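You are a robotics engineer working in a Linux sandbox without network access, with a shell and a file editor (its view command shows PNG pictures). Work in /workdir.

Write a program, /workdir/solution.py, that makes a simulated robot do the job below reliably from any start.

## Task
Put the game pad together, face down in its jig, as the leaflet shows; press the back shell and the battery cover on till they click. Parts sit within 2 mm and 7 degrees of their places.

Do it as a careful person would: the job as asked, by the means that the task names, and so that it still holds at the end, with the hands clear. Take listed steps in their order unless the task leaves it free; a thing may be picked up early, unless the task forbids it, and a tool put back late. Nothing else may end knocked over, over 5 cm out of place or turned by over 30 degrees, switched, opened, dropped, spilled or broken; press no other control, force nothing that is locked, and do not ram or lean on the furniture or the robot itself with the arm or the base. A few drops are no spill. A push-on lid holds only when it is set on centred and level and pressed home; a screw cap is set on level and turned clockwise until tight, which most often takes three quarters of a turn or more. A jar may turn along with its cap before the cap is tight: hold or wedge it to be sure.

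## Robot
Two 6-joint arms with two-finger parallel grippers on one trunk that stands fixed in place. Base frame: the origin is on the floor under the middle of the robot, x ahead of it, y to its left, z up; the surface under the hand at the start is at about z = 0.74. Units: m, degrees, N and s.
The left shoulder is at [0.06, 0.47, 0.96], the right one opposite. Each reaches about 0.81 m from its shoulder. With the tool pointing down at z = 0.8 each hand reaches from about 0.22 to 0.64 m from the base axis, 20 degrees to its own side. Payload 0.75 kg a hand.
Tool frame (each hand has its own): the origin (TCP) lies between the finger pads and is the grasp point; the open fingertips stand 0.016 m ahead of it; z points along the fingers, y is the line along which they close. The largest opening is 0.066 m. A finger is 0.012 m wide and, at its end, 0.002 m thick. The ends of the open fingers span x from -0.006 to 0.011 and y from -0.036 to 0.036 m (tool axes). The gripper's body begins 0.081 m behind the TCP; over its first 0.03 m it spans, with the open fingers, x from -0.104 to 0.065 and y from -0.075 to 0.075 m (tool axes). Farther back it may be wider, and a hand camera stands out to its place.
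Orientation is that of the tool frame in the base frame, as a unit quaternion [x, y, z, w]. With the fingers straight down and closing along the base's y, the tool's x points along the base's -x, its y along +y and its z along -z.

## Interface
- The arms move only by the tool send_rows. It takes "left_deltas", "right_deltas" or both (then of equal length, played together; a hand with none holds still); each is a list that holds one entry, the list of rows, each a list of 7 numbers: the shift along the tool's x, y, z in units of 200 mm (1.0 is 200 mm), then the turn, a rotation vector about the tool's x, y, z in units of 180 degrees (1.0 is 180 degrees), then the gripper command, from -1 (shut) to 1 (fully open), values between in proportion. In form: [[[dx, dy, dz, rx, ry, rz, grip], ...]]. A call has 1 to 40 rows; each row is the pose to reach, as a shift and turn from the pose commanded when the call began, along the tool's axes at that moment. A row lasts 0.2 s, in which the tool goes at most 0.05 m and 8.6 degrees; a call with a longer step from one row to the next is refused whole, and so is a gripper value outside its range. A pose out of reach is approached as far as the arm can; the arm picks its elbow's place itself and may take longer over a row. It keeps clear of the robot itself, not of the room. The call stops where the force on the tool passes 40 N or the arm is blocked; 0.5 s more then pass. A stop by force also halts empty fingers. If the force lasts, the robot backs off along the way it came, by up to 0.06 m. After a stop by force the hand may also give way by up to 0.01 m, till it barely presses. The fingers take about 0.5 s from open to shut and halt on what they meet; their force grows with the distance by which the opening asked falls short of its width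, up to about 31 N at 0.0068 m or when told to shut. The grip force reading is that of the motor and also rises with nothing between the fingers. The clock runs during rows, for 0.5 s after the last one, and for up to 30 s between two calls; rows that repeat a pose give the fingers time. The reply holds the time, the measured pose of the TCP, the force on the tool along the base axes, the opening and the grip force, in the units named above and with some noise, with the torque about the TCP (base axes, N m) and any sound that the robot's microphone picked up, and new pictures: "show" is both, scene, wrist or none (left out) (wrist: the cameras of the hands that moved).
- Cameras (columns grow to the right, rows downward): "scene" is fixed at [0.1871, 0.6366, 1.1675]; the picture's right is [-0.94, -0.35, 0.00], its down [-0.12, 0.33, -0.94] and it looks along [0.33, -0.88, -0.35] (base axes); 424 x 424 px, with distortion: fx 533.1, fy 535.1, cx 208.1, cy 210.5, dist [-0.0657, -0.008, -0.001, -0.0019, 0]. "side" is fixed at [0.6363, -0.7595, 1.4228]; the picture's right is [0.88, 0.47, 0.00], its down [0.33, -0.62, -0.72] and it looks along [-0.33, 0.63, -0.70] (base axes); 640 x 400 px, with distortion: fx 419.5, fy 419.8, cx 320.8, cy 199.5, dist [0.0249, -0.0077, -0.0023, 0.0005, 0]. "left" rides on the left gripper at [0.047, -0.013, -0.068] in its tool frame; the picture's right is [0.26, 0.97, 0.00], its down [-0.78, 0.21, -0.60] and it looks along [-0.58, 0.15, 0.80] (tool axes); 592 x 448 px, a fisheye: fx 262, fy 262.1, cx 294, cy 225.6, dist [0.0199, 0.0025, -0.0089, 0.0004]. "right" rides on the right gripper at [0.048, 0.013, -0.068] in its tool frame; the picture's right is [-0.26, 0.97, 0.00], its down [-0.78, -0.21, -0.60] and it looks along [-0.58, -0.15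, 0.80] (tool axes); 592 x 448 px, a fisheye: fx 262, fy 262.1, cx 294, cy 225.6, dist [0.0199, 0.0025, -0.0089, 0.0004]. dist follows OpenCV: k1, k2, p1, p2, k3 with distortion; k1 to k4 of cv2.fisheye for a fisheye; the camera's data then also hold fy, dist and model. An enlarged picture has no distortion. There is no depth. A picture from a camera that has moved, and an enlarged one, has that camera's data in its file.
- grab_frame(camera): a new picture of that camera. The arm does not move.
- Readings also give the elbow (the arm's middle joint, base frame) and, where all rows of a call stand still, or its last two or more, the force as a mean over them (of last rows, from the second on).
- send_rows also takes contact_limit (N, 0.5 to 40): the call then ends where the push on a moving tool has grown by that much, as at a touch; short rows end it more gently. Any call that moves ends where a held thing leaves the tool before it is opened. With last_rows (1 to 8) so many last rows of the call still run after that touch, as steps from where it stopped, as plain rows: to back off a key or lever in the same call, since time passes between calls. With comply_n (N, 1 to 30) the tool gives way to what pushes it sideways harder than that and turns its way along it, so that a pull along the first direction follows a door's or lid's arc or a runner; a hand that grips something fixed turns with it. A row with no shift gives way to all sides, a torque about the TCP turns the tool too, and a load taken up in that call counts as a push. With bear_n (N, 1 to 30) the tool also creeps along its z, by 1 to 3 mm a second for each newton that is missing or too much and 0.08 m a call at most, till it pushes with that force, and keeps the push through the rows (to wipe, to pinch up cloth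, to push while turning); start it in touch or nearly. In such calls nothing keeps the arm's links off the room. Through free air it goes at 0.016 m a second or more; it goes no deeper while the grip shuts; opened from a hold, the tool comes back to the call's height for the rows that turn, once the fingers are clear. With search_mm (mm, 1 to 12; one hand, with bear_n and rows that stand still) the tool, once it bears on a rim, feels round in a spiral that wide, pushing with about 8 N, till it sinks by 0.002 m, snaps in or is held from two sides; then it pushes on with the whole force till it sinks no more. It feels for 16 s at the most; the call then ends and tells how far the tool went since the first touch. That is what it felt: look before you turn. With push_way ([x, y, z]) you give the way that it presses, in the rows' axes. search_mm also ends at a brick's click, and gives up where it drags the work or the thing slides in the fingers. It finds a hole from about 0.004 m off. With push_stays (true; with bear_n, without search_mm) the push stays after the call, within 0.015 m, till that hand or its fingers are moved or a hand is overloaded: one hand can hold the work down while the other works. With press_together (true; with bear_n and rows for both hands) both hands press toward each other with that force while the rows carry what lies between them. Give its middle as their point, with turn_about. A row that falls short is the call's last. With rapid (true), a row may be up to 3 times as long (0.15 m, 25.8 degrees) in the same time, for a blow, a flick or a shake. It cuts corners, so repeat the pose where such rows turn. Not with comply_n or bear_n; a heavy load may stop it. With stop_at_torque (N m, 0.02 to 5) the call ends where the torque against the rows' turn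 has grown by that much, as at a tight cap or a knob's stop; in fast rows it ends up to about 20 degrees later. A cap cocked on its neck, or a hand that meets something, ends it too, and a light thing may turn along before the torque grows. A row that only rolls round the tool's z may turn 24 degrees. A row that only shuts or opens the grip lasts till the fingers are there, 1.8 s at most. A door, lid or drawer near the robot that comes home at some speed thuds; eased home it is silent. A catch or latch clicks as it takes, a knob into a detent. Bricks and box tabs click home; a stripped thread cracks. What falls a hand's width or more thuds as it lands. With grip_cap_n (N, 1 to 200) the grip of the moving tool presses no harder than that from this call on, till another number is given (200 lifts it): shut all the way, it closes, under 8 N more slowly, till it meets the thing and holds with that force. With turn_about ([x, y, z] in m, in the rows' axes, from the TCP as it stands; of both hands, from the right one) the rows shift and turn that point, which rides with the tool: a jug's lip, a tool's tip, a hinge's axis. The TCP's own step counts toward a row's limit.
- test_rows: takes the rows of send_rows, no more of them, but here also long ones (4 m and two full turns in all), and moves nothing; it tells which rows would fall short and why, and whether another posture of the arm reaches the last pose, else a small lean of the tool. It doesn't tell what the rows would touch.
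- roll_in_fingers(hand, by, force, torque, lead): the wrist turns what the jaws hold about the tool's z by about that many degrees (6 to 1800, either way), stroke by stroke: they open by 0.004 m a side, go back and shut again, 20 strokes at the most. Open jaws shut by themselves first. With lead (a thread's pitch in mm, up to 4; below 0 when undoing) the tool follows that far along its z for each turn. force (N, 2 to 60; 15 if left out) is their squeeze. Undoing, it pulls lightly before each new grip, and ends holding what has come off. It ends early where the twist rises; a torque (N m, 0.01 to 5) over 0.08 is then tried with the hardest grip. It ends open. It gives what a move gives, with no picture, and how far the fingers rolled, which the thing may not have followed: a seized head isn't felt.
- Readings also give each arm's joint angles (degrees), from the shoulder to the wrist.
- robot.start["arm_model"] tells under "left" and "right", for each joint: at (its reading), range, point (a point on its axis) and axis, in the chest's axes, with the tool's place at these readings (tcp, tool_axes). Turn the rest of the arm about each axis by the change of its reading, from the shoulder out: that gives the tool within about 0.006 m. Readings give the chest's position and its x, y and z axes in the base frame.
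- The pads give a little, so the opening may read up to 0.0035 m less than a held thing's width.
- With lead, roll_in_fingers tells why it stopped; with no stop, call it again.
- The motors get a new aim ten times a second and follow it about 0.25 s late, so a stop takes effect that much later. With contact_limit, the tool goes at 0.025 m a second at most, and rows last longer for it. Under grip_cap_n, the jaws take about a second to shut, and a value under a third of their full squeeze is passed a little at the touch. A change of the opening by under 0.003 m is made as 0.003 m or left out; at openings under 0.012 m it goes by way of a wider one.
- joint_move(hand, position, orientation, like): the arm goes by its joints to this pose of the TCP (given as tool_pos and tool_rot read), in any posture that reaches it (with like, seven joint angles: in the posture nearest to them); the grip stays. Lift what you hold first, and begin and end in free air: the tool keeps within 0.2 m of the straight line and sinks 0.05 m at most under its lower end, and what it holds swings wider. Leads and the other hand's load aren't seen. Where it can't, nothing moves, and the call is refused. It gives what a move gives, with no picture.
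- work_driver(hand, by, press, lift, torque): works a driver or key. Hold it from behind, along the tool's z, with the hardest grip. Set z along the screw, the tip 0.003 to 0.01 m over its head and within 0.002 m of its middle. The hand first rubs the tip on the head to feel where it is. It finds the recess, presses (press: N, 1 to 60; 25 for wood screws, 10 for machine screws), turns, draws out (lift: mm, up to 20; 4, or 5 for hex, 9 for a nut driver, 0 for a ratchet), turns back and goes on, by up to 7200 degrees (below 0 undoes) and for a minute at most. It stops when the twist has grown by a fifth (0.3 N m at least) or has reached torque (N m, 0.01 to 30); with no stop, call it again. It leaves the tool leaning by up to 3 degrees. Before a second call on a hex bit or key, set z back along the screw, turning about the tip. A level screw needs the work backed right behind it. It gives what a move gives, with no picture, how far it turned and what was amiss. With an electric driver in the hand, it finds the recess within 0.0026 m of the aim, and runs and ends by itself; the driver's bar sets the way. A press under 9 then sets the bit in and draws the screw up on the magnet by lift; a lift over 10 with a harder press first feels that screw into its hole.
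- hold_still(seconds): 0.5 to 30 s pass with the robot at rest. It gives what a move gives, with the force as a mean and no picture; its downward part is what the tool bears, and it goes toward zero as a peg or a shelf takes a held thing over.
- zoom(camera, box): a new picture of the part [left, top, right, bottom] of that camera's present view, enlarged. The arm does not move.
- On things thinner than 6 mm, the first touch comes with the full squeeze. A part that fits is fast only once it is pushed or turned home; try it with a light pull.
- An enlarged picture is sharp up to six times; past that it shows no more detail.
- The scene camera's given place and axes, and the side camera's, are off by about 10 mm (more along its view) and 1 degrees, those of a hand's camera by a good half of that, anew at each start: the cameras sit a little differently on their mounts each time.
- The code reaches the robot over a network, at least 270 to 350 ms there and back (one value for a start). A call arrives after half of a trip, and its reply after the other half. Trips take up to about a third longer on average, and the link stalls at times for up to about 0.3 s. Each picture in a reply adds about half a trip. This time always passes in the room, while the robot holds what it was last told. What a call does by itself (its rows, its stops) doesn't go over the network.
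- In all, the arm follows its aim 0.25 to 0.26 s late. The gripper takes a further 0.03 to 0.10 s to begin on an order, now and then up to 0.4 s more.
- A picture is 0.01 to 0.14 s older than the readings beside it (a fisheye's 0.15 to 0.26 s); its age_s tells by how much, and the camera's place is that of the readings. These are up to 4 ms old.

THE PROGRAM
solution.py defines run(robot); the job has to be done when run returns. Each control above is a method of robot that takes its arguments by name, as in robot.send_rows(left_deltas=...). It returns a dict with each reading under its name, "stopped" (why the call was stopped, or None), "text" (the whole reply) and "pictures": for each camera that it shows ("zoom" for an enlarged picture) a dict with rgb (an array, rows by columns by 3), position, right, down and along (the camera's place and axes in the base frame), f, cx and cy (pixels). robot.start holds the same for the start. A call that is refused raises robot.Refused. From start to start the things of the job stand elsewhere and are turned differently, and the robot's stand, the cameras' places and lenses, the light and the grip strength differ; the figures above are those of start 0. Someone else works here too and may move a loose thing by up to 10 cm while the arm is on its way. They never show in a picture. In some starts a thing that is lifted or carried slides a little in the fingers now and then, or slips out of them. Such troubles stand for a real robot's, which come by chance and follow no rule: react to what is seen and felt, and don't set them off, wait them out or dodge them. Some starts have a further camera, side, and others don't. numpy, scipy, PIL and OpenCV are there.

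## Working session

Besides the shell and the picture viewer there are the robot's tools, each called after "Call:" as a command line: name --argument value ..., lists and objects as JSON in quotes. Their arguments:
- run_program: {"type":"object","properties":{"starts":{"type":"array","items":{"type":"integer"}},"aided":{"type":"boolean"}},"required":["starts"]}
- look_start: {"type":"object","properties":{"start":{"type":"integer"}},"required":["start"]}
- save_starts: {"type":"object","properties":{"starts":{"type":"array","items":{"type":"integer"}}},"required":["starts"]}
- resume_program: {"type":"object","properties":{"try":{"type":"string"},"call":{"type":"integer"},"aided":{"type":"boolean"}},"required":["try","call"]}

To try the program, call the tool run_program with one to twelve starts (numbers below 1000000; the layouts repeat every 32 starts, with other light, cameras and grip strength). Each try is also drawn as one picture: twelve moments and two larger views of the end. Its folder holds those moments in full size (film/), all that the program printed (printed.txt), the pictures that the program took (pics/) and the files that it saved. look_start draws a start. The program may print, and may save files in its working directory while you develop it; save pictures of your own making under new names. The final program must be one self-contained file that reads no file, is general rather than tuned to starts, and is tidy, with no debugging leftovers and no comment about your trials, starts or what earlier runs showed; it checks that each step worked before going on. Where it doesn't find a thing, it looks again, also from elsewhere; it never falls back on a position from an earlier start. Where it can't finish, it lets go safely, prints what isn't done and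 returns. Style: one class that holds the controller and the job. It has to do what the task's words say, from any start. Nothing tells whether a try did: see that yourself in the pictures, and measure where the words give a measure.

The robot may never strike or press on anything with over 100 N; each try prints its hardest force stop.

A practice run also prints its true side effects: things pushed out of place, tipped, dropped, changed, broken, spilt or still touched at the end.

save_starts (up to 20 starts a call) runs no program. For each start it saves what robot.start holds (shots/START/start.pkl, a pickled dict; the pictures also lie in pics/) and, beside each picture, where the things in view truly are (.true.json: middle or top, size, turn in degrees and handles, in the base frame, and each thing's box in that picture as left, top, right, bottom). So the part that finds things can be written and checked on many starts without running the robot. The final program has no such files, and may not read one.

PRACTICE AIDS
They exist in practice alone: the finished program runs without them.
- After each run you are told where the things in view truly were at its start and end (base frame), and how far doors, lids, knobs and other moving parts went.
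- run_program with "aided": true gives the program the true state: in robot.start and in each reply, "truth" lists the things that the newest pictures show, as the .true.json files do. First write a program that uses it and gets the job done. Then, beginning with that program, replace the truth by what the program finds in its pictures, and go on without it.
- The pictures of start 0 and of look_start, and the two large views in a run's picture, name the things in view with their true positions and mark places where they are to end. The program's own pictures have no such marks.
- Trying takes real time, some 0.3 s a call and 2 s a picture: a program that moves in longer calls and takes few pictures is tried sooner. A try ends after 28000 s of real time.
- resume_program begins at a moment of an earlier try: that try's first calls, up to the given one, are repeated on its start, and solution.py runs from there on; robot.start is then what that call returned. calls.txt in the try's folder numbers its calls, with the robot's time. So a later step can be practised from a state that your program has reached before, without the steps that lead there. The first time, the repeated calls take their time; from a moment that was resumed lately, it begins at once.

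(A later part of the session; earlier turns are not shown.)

```bash
cd /workdir && sed -n 1,330p core.py
```

```text
"""Put the game pad together in its jig.

Lengths are in millimetres. A pose is a 4 x 4 matrix; a part's frame lies in the middle of its
underside, with x along its length and z up. A hand's frame lies between the ends of its
fingers, with the axes of the tool.
"""
from collections import Counter
from contextlib import suppress
from itertools import product
from types import SimpleNamespace as Record

import cv2
import numpy as np
from numpy.linalg import inv, norm
from scipy import ndimage
from scipy.optimize import least_squares, linprog
from scipy.spatial import ConvexHull
from scipy.spatial.transform import Rotation


# ---------------------------------------------------------------------------- geometry

def rotation(vector):
    return cv2.Rodrigues(np.array(vector, float))[0]


def pose(position=(0, 0, 0), axes=np.eye(3)):
    matrix = np.eye(4)
    matrix[:3, :3], matrix[:3, 3] = axes, position
    return matrix


def flat(x=0, y=0, z=0, yaw=0):
    """A level pose, turned by yaw degrees."""
    return pose((x, y, z), rotation((0, 0, np.radians(yaw))))


def downward(position, heading, tilt):
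    """A hand pose with the fingers leaning from straight down toward the heading."""
    return flat(*position, heading) @ pose(axes=rotation((0, -np.radians(tilt), 0)) @ np.diag([-1.0, 1.0, -1.0]))


def step(change):
    """The pose for a small shift and rotation vector."""
    return pose(change[:3], rotation(change[3:]))


def difference(start, end):
    """The shift and rotation vector from start to end, in the axes of start."""
    relative = inv(start) @ end
    return np.r_[relative[:3, 3], Rotation.from_matrix(relative[:3, :3]).as_rotvec()]


def apply(matrix, points):
    return points @ matrix[:3, :3].T + matrix[:3, 3]


def spread(x, y, z, tilt, yaw, pitch=None):
    """The covariance of a pose from its standard deviations in millimetres and degrees."""
    return np.diag(np.r_[x, y, z, np.radians([tilt, pitch or tilt, yaw])] ** 2)


def carry_spread(covariance, placed):
    """The covariance of a pose in its own axes, from that of the frame in which it is placed."""
    back = placed[:3, :3].T
    adjoint = np.block([[back, back @ np.cross(placed[:3, 3], np.eye(3))], [np.zeros((3, 3)), back]])
    return adjoint @ covariance @ adjoint.T


def lean(matrix):
    """By how many degrees a pose's z leans from the upright."""
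    return np.degrees(np.arccos(np.clip(matrix[..., 2, 2], -1, 1)))


def yaw_of(matrix):
    """By how many degrees a pose's x is turned about the upright."""
    return np.degrees(np.arctan2(matrix[1, 0], matrix[0, 0]))


def lowest_tip(hand):
    """The height of the lowest corner of the fingertips."""
    return hand[2, 3] - 5 * abs(hand[2, 0])


def wrap(angle):
    return (angle + np.pi) % (2 * np.pi) - np.pi


def ramp(value, low, high):
    return np.clip((value - low) / (high - low), 0, 1)


def merit(fit):
    return fit.good, fit.fair, fit.score


def disc(radius):
    return cv2.getStructuringElement(cv2.MORPH_ELLIPSE, (2 * radius + 1,) * 2)


def outline(length, width, radius, z, at=(0, 0), corner_points=9):
    """The points of a level rectangle with round corners."""
    points = []
    for quarter, signs in enumerate([(1, 1), (-1, 1), (-1, -1), (1, -1)]):
        angles = (quarter + np.linspace(0, 1, corner_points)) * np.pi / 2
        centre = np.multiply(signs, (length / 2 - radius, width / 2 - radius)) + at
        points.append(centre + radius * np.c_[np.cos(angles), np.sin(angles)])
    points = np.vstack(points)
    return np.c_[points, np.full(len(points), z)]


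def circle(radius, z, at=(0, 0)):
    return outline(2 * radius, 2 * radius, radius, z, at)


def solid(*outlines, hollow=False):
    """The convex body round some outlines. A hollow one hides nothing."""
    points = np.vstack(outlines)
    planes = np.unique(ConvexHull(points).equations.round(5), axis=0)
    return Record(points=points, planes=planes, hollow=hollow)


def block(length, width, radius, bottom, top, at=(0, 0), bevels=(0, 0), corner_points=9, hollow=False):
    """An upright body, bevelled at the bottom and at the top."""
    levels = [(bevels[0], bottom), (0, bottom + bevels[0]), (0, top - bevels[1]), (bevels[1], top)]
    return solid(*[outline(length - 2 * inset, width - 2 * inset, max(radius - inset, 0.3 * radius), z, at,
                           corner_points) for inset, z in levels], hollow=hollow)


def peg(radius, bottom, top, at=(0, 0), bevels=(0, 0)):
    return block(2 * radius, 2 * radius, radius, bottom, top, at, bevels)


def surface(shape, placed):
    """The corner points of a shape at a pose."""
    return apply(placed, np.vstack([body.points for body in shape.solids]))


def postures(shape):
    """The poses in which a shape can rest on level ground, with its middle over the origin; upright first."""
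    profile = surface(shape, np.eye(4))[:, 1:]
    hull, poses = ConvexHull(profile), []
    for (y, z, offset), (a, b) in zip(hull.equations, hull.simplices):
        if y > -0.01 and norm(profile[a] - profile[b]) > 5.5:
            axes = rotation((-np.arctan2(y, -z), 0, 0))
            poses.append(pose((0, -axes[1, 2] * shape.size[2] / 2, -offset), axes))
    return sorted(poses, key=lean)


def perch(x, y):
    """The front shell's pose in the jig when its side or corner toward x and y rests on the jig's rim."""
    rise = 4.9 / (abs(x) + abs(y))
    return flat(z=12.45) @ step((0, 0, 0, rise * y / 58, -rise * x / 146, 0)) @ flat(z=-10)


# ---------------------------------------------------------------------------- the parts

PINS = [(-24, -18), (24, -18), (-60, 18), (60, 18)]
CATCHES = [(14, 3, (0, -26)), (14, 3, (0, 26)), (3, 14, (-70, 0)), (3, 14, (70, 0))]
DIAMOND = np.array([(12, 0), (0, 12), (-12, 0), (0, -12)])
CROSS = [(x, y) for a, b in [(1, 0), (0, 1), (-1, 0), (0, -1)]
         for x, y in np.array([(13.88, -4.88), (13.88, 4.88), (4.88, 4.88)]) @ [(a, b), (-b, a)]]


# Solids give a part's outline. Marks are borders of its colour and creases are other sharp edges.
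SHAPES = {
    'front shell': Record(
        size=(146, 58, 19),
        solids=[block(146, 58, 14.1, 14.9, 19, hollow=True)]
        + [solid(circle(1.5, 18.7, at), circle(1.5, 25.5, at), circle(0.6, 28, at)) for at in PINS],
        marks=[circle(5.64, 16, at) for at in DIAMOND + (42, 0)] + [circle(3.87, 16, (x, -6)) for x in (-9, 9)]
        + [np.array([(x - 42, y, 16) for x, y in CROSS])],
        creases=[outline(142, 54, 12.1, 19)]),
    'button': Record(
        size=(13, 13, 11.5), marks=[], creases=[circle(6.62, 11), circle(6.62, 8.9), circle(4, 0)],
        solids=[peg(6.62, 8.9, 11.6, bevels=(0, 0.6)), solid(circle(4, 0), circle(5.3, 1.6), circle(5.3, 8.9))]),
    'key': Record(
        size=(31, 31, 11.5), marks=[], creases=[circle(15.55, 10.8)],
        solids=[peg(15.55, 8.5, 11.5, bevels=(0, 0.7))]
        + [block(*sides, 0.1, 0, 8.5, bevels=(0.9, 0), corner_points=2) for sides in [(27.1, 9.1), (9.1, 27.1)]]),
    'strip': Record(
        size=(32, 11, 10.4), marks=[], creases=[outline(31.85, 11, 3, 10.1)],
        solids=[block(31.85, 11, 3, 8, 10.4, bevels=(0.4, 0.3))]
        + [peg(3.55, 0, 8, (x, 0), bevels=(0.6, 0)) for x in (-9, 9)]),
    'rubber': Record(
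        size=(44, 44, 4), solids=[block(43.9, 43.9, 5.1, 0, 2.45)], creases=[outline(43.9, 43.9, 5.1, 2.45)],
        marks=[circle(2.62, 3.25, at) for at in DIAMOND] + [circle(2, 2.45, (x, -x)) for x in (-18, 18)]),
    'board': Record(
        size=(132, 46, 7), solids=[block(132.1, 45.9, 6, 0.9, 1.5)], creases=[],
        marks=[circle(2, 1.5, at) for at in PINS]),
    'back shell': Record(
        size=(146, 58, 18),
        solids=[block(146, 58, 14.1, 0, 13.7, bevels=(0, 0.3)), block(46, 29.9, 2, 13.7, 18, hollow=True)],
        marks=[outline(5.1, 6.1, 0.1, 13.9, (x, 0)) for x in (-6.5, 6.5)],
        creases=[outline(42, 26, 0.3, 18), outline(145.7, 57.7, 14, 13.6)]),
    'battery': Record(
        size=(41, 25, 9), marks=[], creases=[],
        solids=[block(40.75, 24.8, 0.9, 0, 9, bevels=(0.7, 0.7), corner_points=2)]),
    'cover': Record(
        size=(50, 34, 12), marks=[], creases=[outline(46.4, 30.4, 0.5, 0), outline(50.3, 34.3, 2.6, 10.5)],
        solids=[block(50.3, 34.3, 2.6, 0, 11.9, bevels=(0, 0.8))]),
}

# What each kind of part looks like: its shape and its colour.
KINDS = {
    'front shell': ('front shell', 'teal'), 'direction key': ('key', 'dark'), 'start strip': ('strip', 'dark'),
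    'orange button': ('button', 'orange'), 'cream button': ('button', 'cream'), 'rubber': ('rubber', 'white'),
    'board': ('board', 'green'), 'back shell': ('back shell', 'teal'), 'battery': ('battery', 'yellow'),
    'cover': ('cover', 'teal'),
}

TOPPLING = ('direction key', 'start strip', 'orange button', 'cream button', 'cover')

# The turns at which a part has the same outline, though its holes lie elsewhere.
LIKE_TURNS = dict.fromkeys(KINDS, (0,)) | {'rubber': (0, 90), 'board': (0, 180)}

# The jig with the front shell in it, from the outside in, for keeping the fingers clear.
JIG = [outline(193.5, 79.2, 2, 4.8), outline(158.8, 70.8, 18, 14.9), outline(146, 58, 14, 19), outline(142, 54, 12, 16),
       *[outline(length, width, 0.5, 23, at) for length, width, at in CATCHES], *[circle(1.5, 28, at) for at in PINS]]

FLOOR = block(146, 58, 14, 1, 16)

# How each shape may be gripped: the force, the heights of the fingertips in its frame (the first is
# preferred) and the grips, each as the hand's heading, the width between the fingers and a shift along the heading.
ALL_ROUND = range(0, 360, 15)
GRIPS = {
    'button': (24, (6.4, 7.5, 8.7), [(heading, 13, 0) for heading in ALL_ROUND]),
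    'key': (24, (6.6, 7.5, 8.5), [(heading, 31, 0) for heading in ALL_ROUND]),
    'strip': (24, (6, 7, 8), [(90, 32, 0), (90, 32, 2.5), (270, 32, 0), (270, 32, 2.5), (0, 11, 0), (180, 11, 0)]),
    'rubber': (12, (-2, 0), [(heading, 44, shift) for heading in (0, 90, 180, 270) for shift in (0, -8)]),
    'board': (16, (-2, 0), [(heading, 46, shift) for heading in (0, 180) for shift in (18, -18, -35)]),
    'back shell': (16, (6,), [(heading, 58, shift) for heading in (0, 180) for shift in (0, -15, -30)]),
    'battery': (16, (4.5,), [(0, 25, 0), (90, 41, 0), (180, 25, 0), (270, 41, 0)]),
    'cover': (12, (5,), [(0, 34, 0), (90, 50, 0), (180, 34, 0), (270, 50, 0)]),
}

# Where each shape may be pressed on.
PRESS_SPOTS = {
    'button': [(x, y, 11.5) for x, y in DIAMOND / 4], 'key': [(x, y, 11.5) for x, y in DIAMOND / 2],
    'strip': [(-7, 0, 10.4), (7, 0, 10.4)], 'rubber': [(-10, 10, 2.5), (10, -10, 2.5)],
    'board': [(-48, -4, 1.5), (48, -4, 1.5)], 'back shell': [(0, 0, 13.9), (-50, 0, 13.7), (50, 0, 13.7)],
    'battery': [(-10, 0, 9), (10, 0, 9)], 'cover': [(0, 0, 11.9), (-14, 0, 11.9), (14, 0, 11.9)],
}

# The leaflet's steps: the part, what it goes onto, its seat there, the turns at which it fits,
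# how far above the seat it begins to engage and whether it has to click.
STEPS = [Record(kind=kind, base=base, seat=seat, turns=turns, entry=entry, clicks=clicks)
         for kind, base, seat, turns, entry, clicks in [
    ('direction key', 'front shell', flat(-42, 0, 7.5), (0, 90, 180, 270), 8.5, False),
    ('start strip', 'front shell', flat(0, -6, 8), (0, 180), 8, False),
    ('orange button', 'front shell', flat(30, 0, 7.4), ALL_ROUND, 8.6, False),
    ('orange button', 'front shell', flat(42, -12, 7.4), ALL_ROUND, 8.6, False),
    ('cream button', 'front shell', flat(42, 12, 7.4), ALL_ROUND, 8.6, False),
    ('cream button', 'front shell', flat(54, 0, 7.4), ALL_ROUND, 8.6, False),
    ('rubber', 'front shell', flat(-42, 0, 19), (0, 180), 9, False),
    ('rubber', 'front shell', flat(42, 0, 19), (90, 270), 9, False),
    ('board', 'front shell', flat(0, 0, 23), (0,), 5, False),
    ('back shell', 'front shell', flat(0, 0, 19), (0, 180), 4.5, True),
    ('battery', 'back shell', flat(0, 0, 13.9), (0, 180), 4.1, False),
    ('cover', 'back shell', flat(0, 0, 13.7), (0, 180), 4.5, True),
]]

TABLE_HEIGHT = 740.0
REST_HEIGHT = 13.5
WORK_RADIUS = 420.0                                          # how far from the jig parts are sought and laid
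MAP_CORNER, MAP_SIZE = np.array([200, -560]), (600, 1120)    # the top view: 1 mm a cell, rows along x
JOINTS = [0, 1, 3, 4, 5, 6]                                  # the readings that belong to real joints
SHOULDER, BEND, WRIST = 1, 4, [3, 4, 5]
FULL_OPENING = 66.0
VIEW_SHIFTS = [(0, 0), (-55, -35), (35, 55)]                 # for each round of wide pictures
WRIST_TO_TIPS = 216.0
ARM_LENGTH = 606.0
PICK_GAP, RELEASE_GAP = 9.0, 4.0                             # how much wider than a part the fingers open
PRESS_DRIFT = 2.4                                            # how far a hand that presses down gives way outward
GOOD_MATCH, FAIR_MATCH = 0.84, 0.7                           # shares of a part's edges that a picture must show
CROSSING = 70.0                                              # at this height a held part clears the game pad
TOPPLED = 35.0                                               # degrees of lean
RIGHTING_TILTS = range(-40, 60, 10)
RELAY_COST = 9.0
MAX_REACH = 585.0                                            # from the shoulder to the wrist
LEEWAY = 10.0                                                # by how much an arm may exceed its limits at need
SHOULDER_LEVEL = np.radians(80.5)                            # the shoulder's reading with the upper arm level
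TRUNK_FRONT = 258.0                                          # how far ahead a low hand must stay


class Unreachable(RuntimeError):
    """The arm cannot take a pose."""


class GamePadAssembler:
    """Controls both arms and does the job."""

    def __init__(self, robot):
        self.robot = robot
        self.arms = [self.describe_arm(name) for name in ('left', 'right')]
        self.busy = self.arms[1]  # the arm that has the middle of the table
        self.table = TABLE_HEIGHT
        self.shell = None       # the front shell's record, as for a part
        self.parts = []         # the loose ones
        self.fitted = []
        self.sightings = []     # (arm, joint angles, pose of the shell in the camera's frame)
        self.clicked = False    # whether a catch was heard to take since the last part was picked up
        self.misses = 0         # how often in a row the hand has failed to pick up a part
        self.mat = None         # which map cells belong to the work area
        self.clutter = None     # how high the things that are no parts may stand, per map cell

    # ------------------------------------------------------------------------ kinematics

    def describe_arm(self, name):
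        start = self.robot.start
        model, chest = start['arm_model'][name], np.array(start['chest position'])
        axes = np.array(model['axis'])[JOINTS]
        points = (np.array(model['point'])[JOINTS] + chest) * 1000
        arm = Record(
            name=name, side=1 if name == 'left' else -1, axes=axes / norm(axes, axis=1)[:, None], points=points,
            shoulder=points[1], zero=np.radians(model['at'])[JOINTS], limits=np.radians(model['range'])[JOINTS],
            home=pose((model['tcp'] + chest) * 1000, Rotation.from_matrix(np.transpose(model['tool_axes'])).as_matrix()),
            aim=None, grip=FULL_OPENING, bias=np.zeros(6), slack=np.zeros(6), errors=np.zeros(12), white=None)
        arm.limits[3], arm.limits[BEND, 0] = (-2, 2), np.radians(6)    # a straight wrist may flip over
        self.read(arm, start)
        picture = start['pictures'][name]
        camera = Rotation.from_matrix(np.transpose([picture['right'], picture['down'], picture['along']]))
        arm.mount = inv(self.forward(arm, arm.q)[0]) @ pose(np.multiply(picture['position'], 1000), camera.as_matrix())
        arm.tips = inv(arm.mount) @ flat(3, 0, 16)
        return arm

    @staticmethod
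    def forward(arm, q):
        """The tool's pose and Jacobian at the given joint readings."""
        chain, axes, points = np.eye(4), [], []
```

```bash
cd /workdir && sed -n 330,700p core.py
```

```text
        chain, axes, points = np.eye(4), [], []
        for axis, point, angle in zip(arm.axes, arm.points, q - arm.zero):
            axes.append(chain[:3, :3] @ axis)
            points.append(apply(chain, point))
            turn = rotation(axis * angle)
            chain = chain @ pose(point - turn @ point, turn)
        tool = chain @ arm.home
        return tool, np.vstack([np.cross(axes, tool[:3, 3] - points).T, np.transpose(axes)])

    def tool_error(self, arm, q, goal):
        tool, jacobian = self.forward(arm, q)
        turn = Rotation.from_matrix(goal[:3, :3] @ tool[:3, :3].T).as_rotvec()
        return np.r_[goal[:3, 3] - tool[:3, 3], turn], jacobian

    def inverse(self, arm, goal, q):
        for _ in range(30):
            error, jacobian = self.tool_error(arm, q, goal)
            if norm(error[:3]) < 0.005 and norm(error[3:]) < 2e-5:
                return q
            change = np.linalg.lstsq(jacobian, error, rcond=1e-6)[0]
            q = q + change * min(1, 0.2 / np.abs(change).max())
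        raise Unreachable('a pose is out of reach')

    def camera_pose(self, arm, q, errors=None):
        """Where the hand camera truly is, given the errors of the joints' zeros and of its mount."""
        errors = arm.errors if errors is None else errors
        return self.forward(arm, q + errors[:6])[0] @ arm.mount @ step(errors[6:])

    def hand_pose(self, arm):
        return self.camera_pose(arm, arm.q) @ arm.tips

    def joints_for(self, arm, hand, near):
        tool = hand @ inv(arm.mount @ step(arm.errors[6:]) @ arm.tips)
        q = self.inverse(arm, tool, near + arm.errors[:6]) - arm.errors[:6]
        if (q < np.minimum(arm.limits[:, 0], arm.q - 0.01)).any() or (q > np.maximum(arm.limits[:, 1], arm.q + 0.01)).any():
            raise Unreachable('a pose is beyond the range of a joint')
        return q

    @staticmethod
    def reach(arm, hands):
        """How far the wrist is from the shoulder at these hand poses."""
        return norm(hands[..., :3, 3] - WRIST_TO_TIPS * hands[..., :3, 2] - arm.shoulder, axis=-1)

    @staticmethod
    def bearings(arm, hands):
        """The direction from the shoulder to the hand, and the hand's heading from that direction."""
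        azimuth = np.arctan2(hands[..., 1, 3] - arm.shoulder[1], hands[..., 0, 3] - arm.shoulder[0])
        return azimuth, wrap(np.arctan2(-hands[..., 0, 1], hands[..., 1, 1]) - azimuth)

    def strain(self, arm, hands, leeway=0):
        """How awkward the hand poses are for the arm; infinite where it must not go."""
        reach, turn = self.reach(arm, hands), np.degrees(self.bearings(arm, hands)[1])
        wrist = hands[..., :3, 3] - WRIST_TO_TIPS * hands[..., :3, 2] - arm.shoulder
        out = norm(wrist[..., :2], axis=-1)
        elbow, rise = np.arccos(np.clip(reach / ARM_LENGTH, 0, 1)), np.arctan2(wrist[..., 2], out)
        outward = (wrist[..., :2] * hands[..., :2, 2]).sum(-1) / out
        bend = np.degrees(np.arctan2(-hands[..., 2, 2], outward) - elbow + rise - arm.errors[BEND])
        travel = np.degrees(arm.limits[SHOULDER, 1] + arm.errors[SHOULDER] - SHOULDER_LEVEL + elbow + rise)
        room = hands[..., 0, 3] - 110 * hands[..., 0, 2].clip(0) + 0.3 * (hands[..., 2, 3] - self.table) - TRUNK_FRONT
        cost = (((reach - 520).clip(0) / 20) ** 2 + (turn / 80) ** 2 + ((25 - bend).clip(0) / 10) ** 2
                + (2 - travel).clip(0) ** 2 + ((20 - room).clip(0) / 8) ** 2)
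        allowed = ((reach < MAX_REACH + leeway) & (np.abs(turn) < 135 + leeway) & (bend > 10 - leeway / 4) & (bend < 100)
                   & (travel > 0.8 - leeway / 12) & (room > -leeway / 3))
        return np.where(allowed, cost, np.inf)

    # ------------------------------------------------------------------------ motion

    def read(self, arm, reply):
        """Take the arm's state from a reply. The joint and tool readings together beat their rounding."""
        q = np.radians(reply[f'{arm.name}_joint angles'])[JOINTS]
        tool = pose(np.multiply(reply[f'{arm.name}_tool_pos'], 1000),
                    Rotation.from_quat(reply[f'{arm.name}_tool_rot']).as_matrix())
        error, jacobian = self.tool_error(arm, q, tool)
        weights = 1 / np.repeat([0.1, 7e-4], 3)
        system = np.vstack([jacobian * weights[:, None], np.eye(6) / 5.5e-4])
        arm.q = q + np.linalg.lstsq(system, np.r_[error * weights, np.zeros(6)], rcond=None)[0]
        arm.opening = reply[f'{arm.name}_opening'] * 1000

    def dead_band(self, arm, q):
        """How far each joint sags from its aim, and how far the aim must lead to overcome its friction."""
        lever = norm((self.forward(arm, q)[0][:3, 3] - arm.shoulder)[:2]) / 1000
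        sag = np.radians([0, 2.8 * lever, 0.32, 0, 0.07, 0]) + arm.bias
        return sag, np.radians([0.16, 0.55 + 1.3 * lever, 0.47, 0.1, 0.2, 0.15]) + arm.slack

    def take_aim(self, arm):
        """Command the arm to stay where it is, so that the commanded pose is known."""
        arm.aim = self.forward(arm, arm.q - self.dead_band(arm, arm.q)[0])[0]
        self.read(arm, self.robot.joint_move(hand=arm.name, position=(arm.aim[:3, 3] / 1000).tolist(),
                                             orientation=Rotation.from_matrix(arm.aim[:3, :3]).as_quat().tolist()))

    def unflip(self, arm):
        """Bring a wrist that has flipped over back to its usual posture, well above the table."""
        self.send(arm, [flat(z=100) @ arm.aim])
        usual = arm.q * (1, 1, 1, 1, -1, 1) - np.pi * np.sign(arm.q) * (0, 0, 0, 1, 0, 1)
        self.follow(arm, list(np.linspace(arm.q, usual, 24)), touching=True)

    def send(self, arm, aims, **options):
        """Play the tool poses as rows. Returns the last reply; a stop drops the rows after it."""
        rows = []
        for aim in aims:
            last = rows[-1] if rows else arm.aim
            change = difference(last, aim)
            count = int(max(norm(change[:3]) / 45, norm(change[3:]) / 0.14)) + 1
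            rows += [last @ step(change * (i + 1) / count) for i in range(count)]
        for batch in np.array_split(rows, -(-len(rows) // 40)):
            deltas = [[*(difference(arm.aim, row) / np.repeat([200, np.pi], 3)).tolist(),
                       2 * float(arm.grip) / FULL_OPENING - 1] for row in batch]
            reply = self.robot.send_rows(**{f'{arm.name}_deltas': [deltas]}, **options)
            self.read(arm, reply)
            self.clicked |= any(sound in reply['text'] for sound in ('snap', 'click'))
            arm.aim = batch[-1]
            astray = difference(self.forward(arm, arm.q)[0], arm.aim)
            if 'out of reach' in reply['text']:
                self.take_aim(arm)
                raise Unreachable('the arm falls short of a pose')
            if reply['stopped'] or norm(astray[:3]) > 60 or norm(astray[3:]) > 0.25:
                self.take_aim(arm)
                break
        return reply

    def drawn_in(self, arm, hand, *others):
        """The hand pose, drawn toward the shoulder if it lies beyond the usual reach and that of the other poses."""
        excess = max(0, self.reach(arm, hand) - max(MAX_REACH, *self.reach(arm, np.array(others))))
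        inward = (arm.shoulder - hand[:3, 3])[:2]
        return flat(*excess * inward / norm(inward)) @ hand

    def line(self, arm, start, end, pace):
        """Hand poses along a straight line, at most pace apart and closer toward its ends."""
        swing = sum(self.bearings(arm, end)) - sum(self.bearings(arm, start))
        tilt = difference(start, pose(axes=rotation((0, 0, -swing))) @ end)[3:]
        shift = end[:3, 3] - start[:3, 3]
        count = int(1.5 * max(norm(shift) / pace, abs(swing) / 0.12, norm(tilt) / 0.09)) + 1
        hands = [pose(start[:3, 3] + shift * share, rotation((0, 0, swing * share)) @ start[:3, :3] @ rotation(tilt * share))
                 for share in (1 - np.cos(np.linspace(0, np.pi, count + 1)[1:])) / 2]
        return np.array([self.drawn_in(arm, hand, start, end) for hand in hands])

    def route(self, arm, waypoints, pace):
        """Joint angles along straight lines through the hand poses."""
        path = [arm.q]
        for start, end in zip([self.hand_pose(arm), *waypoints], waypoints):
            for hand in self.line(arm, start, end, pace):
                q = self.joints_for(arm, hand, path[-1])
                path += list(np.linspace(path[-1], q, int(np.abs(q - path[-1]).max() / 0.2) + 2)[1:])
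        return path

    def follow(self, arm, path, touching, until=None):
        """Take the joints along a path, or only until a condition holds.

        The aim leads each joint by its friction. At the end it goes to the middle of the dead
        band, where the joint does not creep. Free moves also refine the dead band's model.
        """
        aims, lead = [], np.zeros(6)
        for before, q in zip(path, path[1:]):
            sag, band = self.dead_band(arm, q)
            lead = np.clip(lead + 15 * (q - before), -band, band)
            if not aims:
                aims.append(before - sag + 0.8 * lead)
            aims.append(q - sag + lead)
        aims += [aims[-1], path[-1] - sag]
        for stretch in np.array_split(aims, len(aims) // 4 if until else 1):
            reply = self.send(arm, [self.forward(arm, q)[0] for q in stretch])
            if until and (reply['stopped'] or until()):
                return self.follow(arm, [arm.q, arm.q], touching)
        if not touching and not reply['stopped']:
            miss = np.clip(arm.q - path[-1], -0.006, 0.006)
            arm.bias += 0.15 * miss
            arm.slack = np.clip(arm.slack - 0.05 * miss * lead / band, -0.001, 0.003)
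        return reply

    def move(self, arm, *waypoints, pace=35, touching=False):
        return self.follow(arm, self.route(arm, waypoints, pace), touching)

    def creep(self, arm, goal, point, joints, touching=False, stir=0, drift=(0, 0)):
        """Make a small move with only some joints, while friction holds the others.

        The point that rides with the hand goes where the goal pose has it; the wrist alone cannot
        set its height. With stir, the wrist then feels round in a spiral of that radius till the
        point sinks, and makes up for the drift that the soft arm shows when it presses on something.
        """
        hand = self.hand_pose(arm)
        now = apply(hand @ inv(goal), point)
        tool, jacobian = self.forward(arm, arm.q + arm.errors[:6])
        jacobian[:3] += np.cross(jacobian[3:].T, now - tool[:3, 3]).T

        def turns(change, moving):
            weights = np.array([1, 1, SHOULDER in moving, 12, 12, 60])
            return np.eye(6)[:, moving] @ np.linalg.pinv((jacobian[:, moving].T * weights).T) @ (change * weights)

        def sunk():
            return apply(self.hand_pose(arm) @ inv(goal), point)[2] < point[2] + 1.2

        end = arm.q + turns(np.r_[point - now, hand[:3, :3] @ difference(hand, goal)[3:]], joints)
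        path = list(np.linspace(arm.q, end, int(norm(point - now) / 1.5) + 2))
        if stir:
            turn = np.arange(32) / 8
            spiral = stir * np.interp(turn, (0, 1.5, 4), (0.3, 1, 0.1)) * np.exp(2j * np.pi * turn) - complex(*drift)
            path += [end + turns(np.r_[spot.real, spot.imag, np.zeros(4)], WRIST) for spot in spiral]
        return self.follow(arm, path, touching, sunk if stir else None)

    def travel(self, arm, goal, height=CROSSING):
        """Go to a pose, crossing the table with the fingertips at least that far above it.

        Where the wrist cannot swing straight round, it takes an easy posture on the way.
        """
        if arm.q[BEND] < 0:
            self.unflip(arm)
        here = self.hand_pose(arm)
        if norm((goal - here)[:2, 3]) < 15 and norm(difference(here, goal)[3:]) < 0.2:
            height = max(here[2, 3], goal[2, 3]) - self.table
        start, end = (self.drawn_in(arm, flat(z=max(0, self.table + height - hand[2, 3])) @ hand, hand)
                      for hand in (here, goal))
        try:
            self.move(arm, start, end, goal)
        except Unreachable:
            middle = self.easiest_hand((start + end)[:3, 3] / 2 + (0, 0, 50), 0, [arm])[1]
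            self.move(arm, start, middle, end, goal)

    def set_grip(self, arm, opening, **options):
        arm.grip = float(np.clip(opening, 0, FULL_OPENING))
        self.send(arm, [arm.aim], **options)

    def park(self, arm):
        self.travel(arm, downward((310, arm.side * 330, self.table + 190), 0, 0), 130)

    # ------------------------------------------------------------------------ pictures

    def photograph(self, arm, points=None):
        """A picture from the hand camera: the whole view, or enlarged round the given points."""
        if points is None:
            picture = self.robot.grab_frame(camera=arm.name)['pictures'][arm.name]
        else:
            wide = self.robot.start['pictures'][arm.name]
            height, width = wide['rgb'].shape[:2]
            pixels = self.project(Record(lens=wide), apply(inv(self.camera_pose(arm, arm.q)), points))
            low, high = np.clip([pixels.min(0), pixels.max(0)], (60, 0), (width - 60, height))
            half = np.clip((high - low).max() / 2, 50, height / 2 - 20)
            centre = np.clip((low + high) / 2, half, np.subtract((width, height), half))
            box = [int(value) for value in np.r_[centre - half, centre + half]]
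            picture = self.robot.zoom(camera=arm.name, box=box)['pictures']['zoom']
        return Record(arm=arm, q=arm.q, opening=arm.opening, lens=picture, rgb=picture['rgb'].astype(np.float32))

    @staticmethod
    def project(view, points):
        """The pixels of points that are given in the camera's frame."""
        lens = view.lens
        if lens.get('model') == 'fisheye':
            radius = np.maximum(norm(points[..., :2], axis=-1), 1e-9)
            angle = np.arctan2(radius, points[..., 2])
            scale = angle * np.polyval([*lens['dist'][::-1], 1], angle ** 2) / radius
        else:
            scale = 1 / np.maximum(points[..., 2], 1e-3)
        return points[..., :2] * scale[..., None] * lens['f'] + (lens['cx'], lens['cy'])

    @staticmethod
    def sample(image, pixels, border=cv2.BORDER_REPLICATE):
        return cv2.remap(image, pixels.astype(np.float32), None, cv2.INTER_LINEAR, borderMode=border)

    @staticmethod
    def tints(rgb, blur=1.0):
        """The logarithms of red over green, of blue over green and of the brightness."""
        levels = np.log(cv2.GaussianBlur(rgb, (0, 0), blur) + 4)
        return np.dstack([levels[..., 0] - levels[..., 1], levels[..., 2] - levels[..., 1], levels.mean(2)])

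    @staticmethod
    def commonest_tint(tints):
        """The tint that prevails among the bright pixels, which is the table's."""
        bright = tints[tints[:, 2] > np.percentile(tints[:, 2], 90) - 0.6]
        tint = np.median(bright, axis=0)
        for _ in range(5):
            tint = np.median(bright[norm(bright[:, :2] - tint[:2], axis=1) < 0.06], axis=0)
        return tint

    @staticmethod
    def colour_map(tints, colour):
        """How well each pixel matches a colour, from 0 to 1. The tints are relative to the table's."""
        red, blue, light = np.moveaxis(tints, 2, 0)
        warm = red - blue
        return {
            'table': lambda: ramp(np.hypot(red, blue), 0.05, 0.03) * ramp(light, -0.7, -0.5),
            'teal': lambda: ramp(red, -0.07, -0.16) * ramp(blue - 0.25 * red, -0.05, 0),
            'green': lambda: ramp(red, -0.04, -0.14) * ramp(blue - 0.25 * red, -0.02, -0.07),
            'orange': lambda: ramp(red, 0.16, 0.26) * ramp(red + 0.7 * blue, 0.04, 0.1),
            'yellow': lambda: ramp(blue, -0.18, -0.3) * ramp(red + 0.6 * blue, 0, -0.05),
            'cream': lambda: ramp(warm + 0.4 * light.clip(0), 0.11, 0.17) * ramp(warm, 0.45, 0.35) * ramp(red, 0, 0.04),
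            'white': lambda: ramp(red, 0.015, 0.035) * ramp(warm, 0.25, 0.15) * ramp(light, -0.5, -0.3),
            'dark': lambda: (ramp(light - 12 * red.clip(0, 0.05), -0.7, -0.85) * ramp(red, -0.14, -0.05)
                             * ramp(warm, 0.35, 0.2)),
        }[colour]().astype(np.float32)

    # ------------------------------------------------------------------------ fitting shapes to pictures

    @staticmethod
    def fingers(opening, length=60, margin=0.0):
        """The ends of both fingers, as bodies in the hand's frame."""
        corners = []
        for back in (-margin, length):
            near, far = 5.03 + 0.194 * back + margin, -5.03 - 0.342 * back - margin
            inner = opening / 2 - 0.08 + 0.095 * back - margin
            outer = opening / 2 + 1.42 + 0.459 * back + margin
            corners += [(x, y, -back) for x in (near, far) for y in (inner, outer)]
        return [solid(np.multiply(corners, (1, side, 1))) for side in (1, -1)]

    @staticmethod
    def hidden(body, eye, points, behind=False):
        """Which points the body hides from the eye; with behind, also those that it stands behind."""
        normals, offsets = body.planes[:, :3], body.planes[:, 3] + 0.05
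        slopes = (points - eye) @ normals.T
        crossings = -(normals @ eye + offsets) / np.where(np.abs(slopes) < 1e-9, 1e-9, slopes)
        enter = np.where(slopes < 0, crossings, 0).max(1)
        leave = np.where(slopes >= 0, crossings, np.inf).min(1)
        return enter < (leave if behind else np.minimum(leave, 1))

    def visible_edges(self, view, shape, placed, obstacles):
        """Points on the shape's edges that the camera sees at that pose in its frame.

        Returns the points, their pixels, the edges' normals in the picture (pointing away from
        the part's colour) and their types: 0 for an outline, 1 for a mark, 2 for a crease.
        """
        loops = []
        for body in shape.solids:
            rays = apply(placed, body.points)
            image = np.float32(rays[:, :2] / rays[:, 2:].clip(1))
            loops.append((body.points[cv2.convexHull(image, clockwise=True, returnPoints=False)[:, 0]], 0))
        loops += [(loop[::-1], 1) for loop in shape.marks] + [(loop, 2) for loop in shape.creases]
        points, ahead, types = [], [], []
        for loop, kind in loops:
            loop = np.vstack([loop, loop[:1]])
            along = np.r_[0, np.cumsum(norm(np.diff(loop, axis=0), axis=1))]
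            places = np.linspace(0.03, along[-1], int(np.clip(along[-1] / 0.8, 12, 200)), endpoint=False)
            for target, offset in ((points, 0), (ahead, 0.02)):
                target.append(np.transpose([np.interp(places + offset, along, column) for column in loop.T]))
            types.append(np.full(len(places), kind))
        points, ahead, types = np.vstack(points), np.vstack(ahead), np.concatenate(types)
        in_camera = apply(placed, points)
        pixels = self.project(view, in_camera)
        tangents = self.project(view, apply(placed, ahead)) - pixels
        normals = tangents[:, ::-1] * (-1, 1) / norm(tangents, axis=1)[:, None].clip(1e-9)
        seen = ((pixels > 4) & (pixels < np.subtract(view.rgb.shape[1::-1], 4))).all(1)
        for bodies, frame, behind in [(shape.solids, placed, False), *obstacles]:
            for body in bodies:
                if not body.hollow and seen.any():
                    seen[seen] = ~self.hidden(body, inv(frame)[:3, 3], apply(inv(frame), in_camera[seen]), behind)
        return points[seen], pixels[seen], normals[seen], types[seen]

    def edge_offsets(self, image, pixels, normals, radius):
        """How far along its normal each edge truly lies, in pixels, and how distinct it is."""
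        offsets = np.linspace(-1.3, 1.3, 41) * radius[:, None]
        profiles = np.mean([self.sample(image, (pixels + side * normals[:, ::-1] * (1, -1))[:, None]
                                        + offsets[..., None] * normals[:, None]) for side in (-1.5, 0, 1.5)], axis=0)
        if image.ndim == 2:
            response = ndimage.correlate1d(profiles, np.r_[np.ones(5), 0, -np.ones(5)] / 5, axis=1).clip(0)
        else:
            slopes = norm(np.gradient(profiles, axis=1), axis=2) / (offsets[:, 1:2] - offsets[:, :1])
            response = np.sqrt(slopes / 10)
        peaks = (response[:, 1:-1] >= response[:, 2:]) & (response[:, 1:-1] > response[:, :-2])
        nearness = np.exp(-(offsets / radius[:, None]) ** 2 * (0.5 if image.ndim == 2 else 1.0))
        scores = (response * nearness)[:, 1:-1] * peaks
        rows, best = np.arange(len(pixels)), scores.argmax(1) + 1
        before, top, after = (response[rows, best + i] for i in (-1, 0, 1))
        fraction = np.clip(0.5 * (before - after) / np.minimum(before - 2 * top + after, -1e-6), -1, 1)
        return offsets[rows, best] + fraction * 0.065 * radius, ramp(top, 0.2, 0.6) * (scores.max(1) > 0)

    def refine(self, view, shape, start, guess, covariance, stages, obstacles):
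        """Pull a shape's pose onto the picture's edges, in stages of (image, search radius).

        Returns the pose, the share of edge points that match and how many more match than miss.
        """
        placed, prior = start, inv(covariance)
        for image, radius in stages:
            points, pixels, normals, types = self.visible_edges(view, shape, placed, obstacles)
            if len(points) < 15:
```

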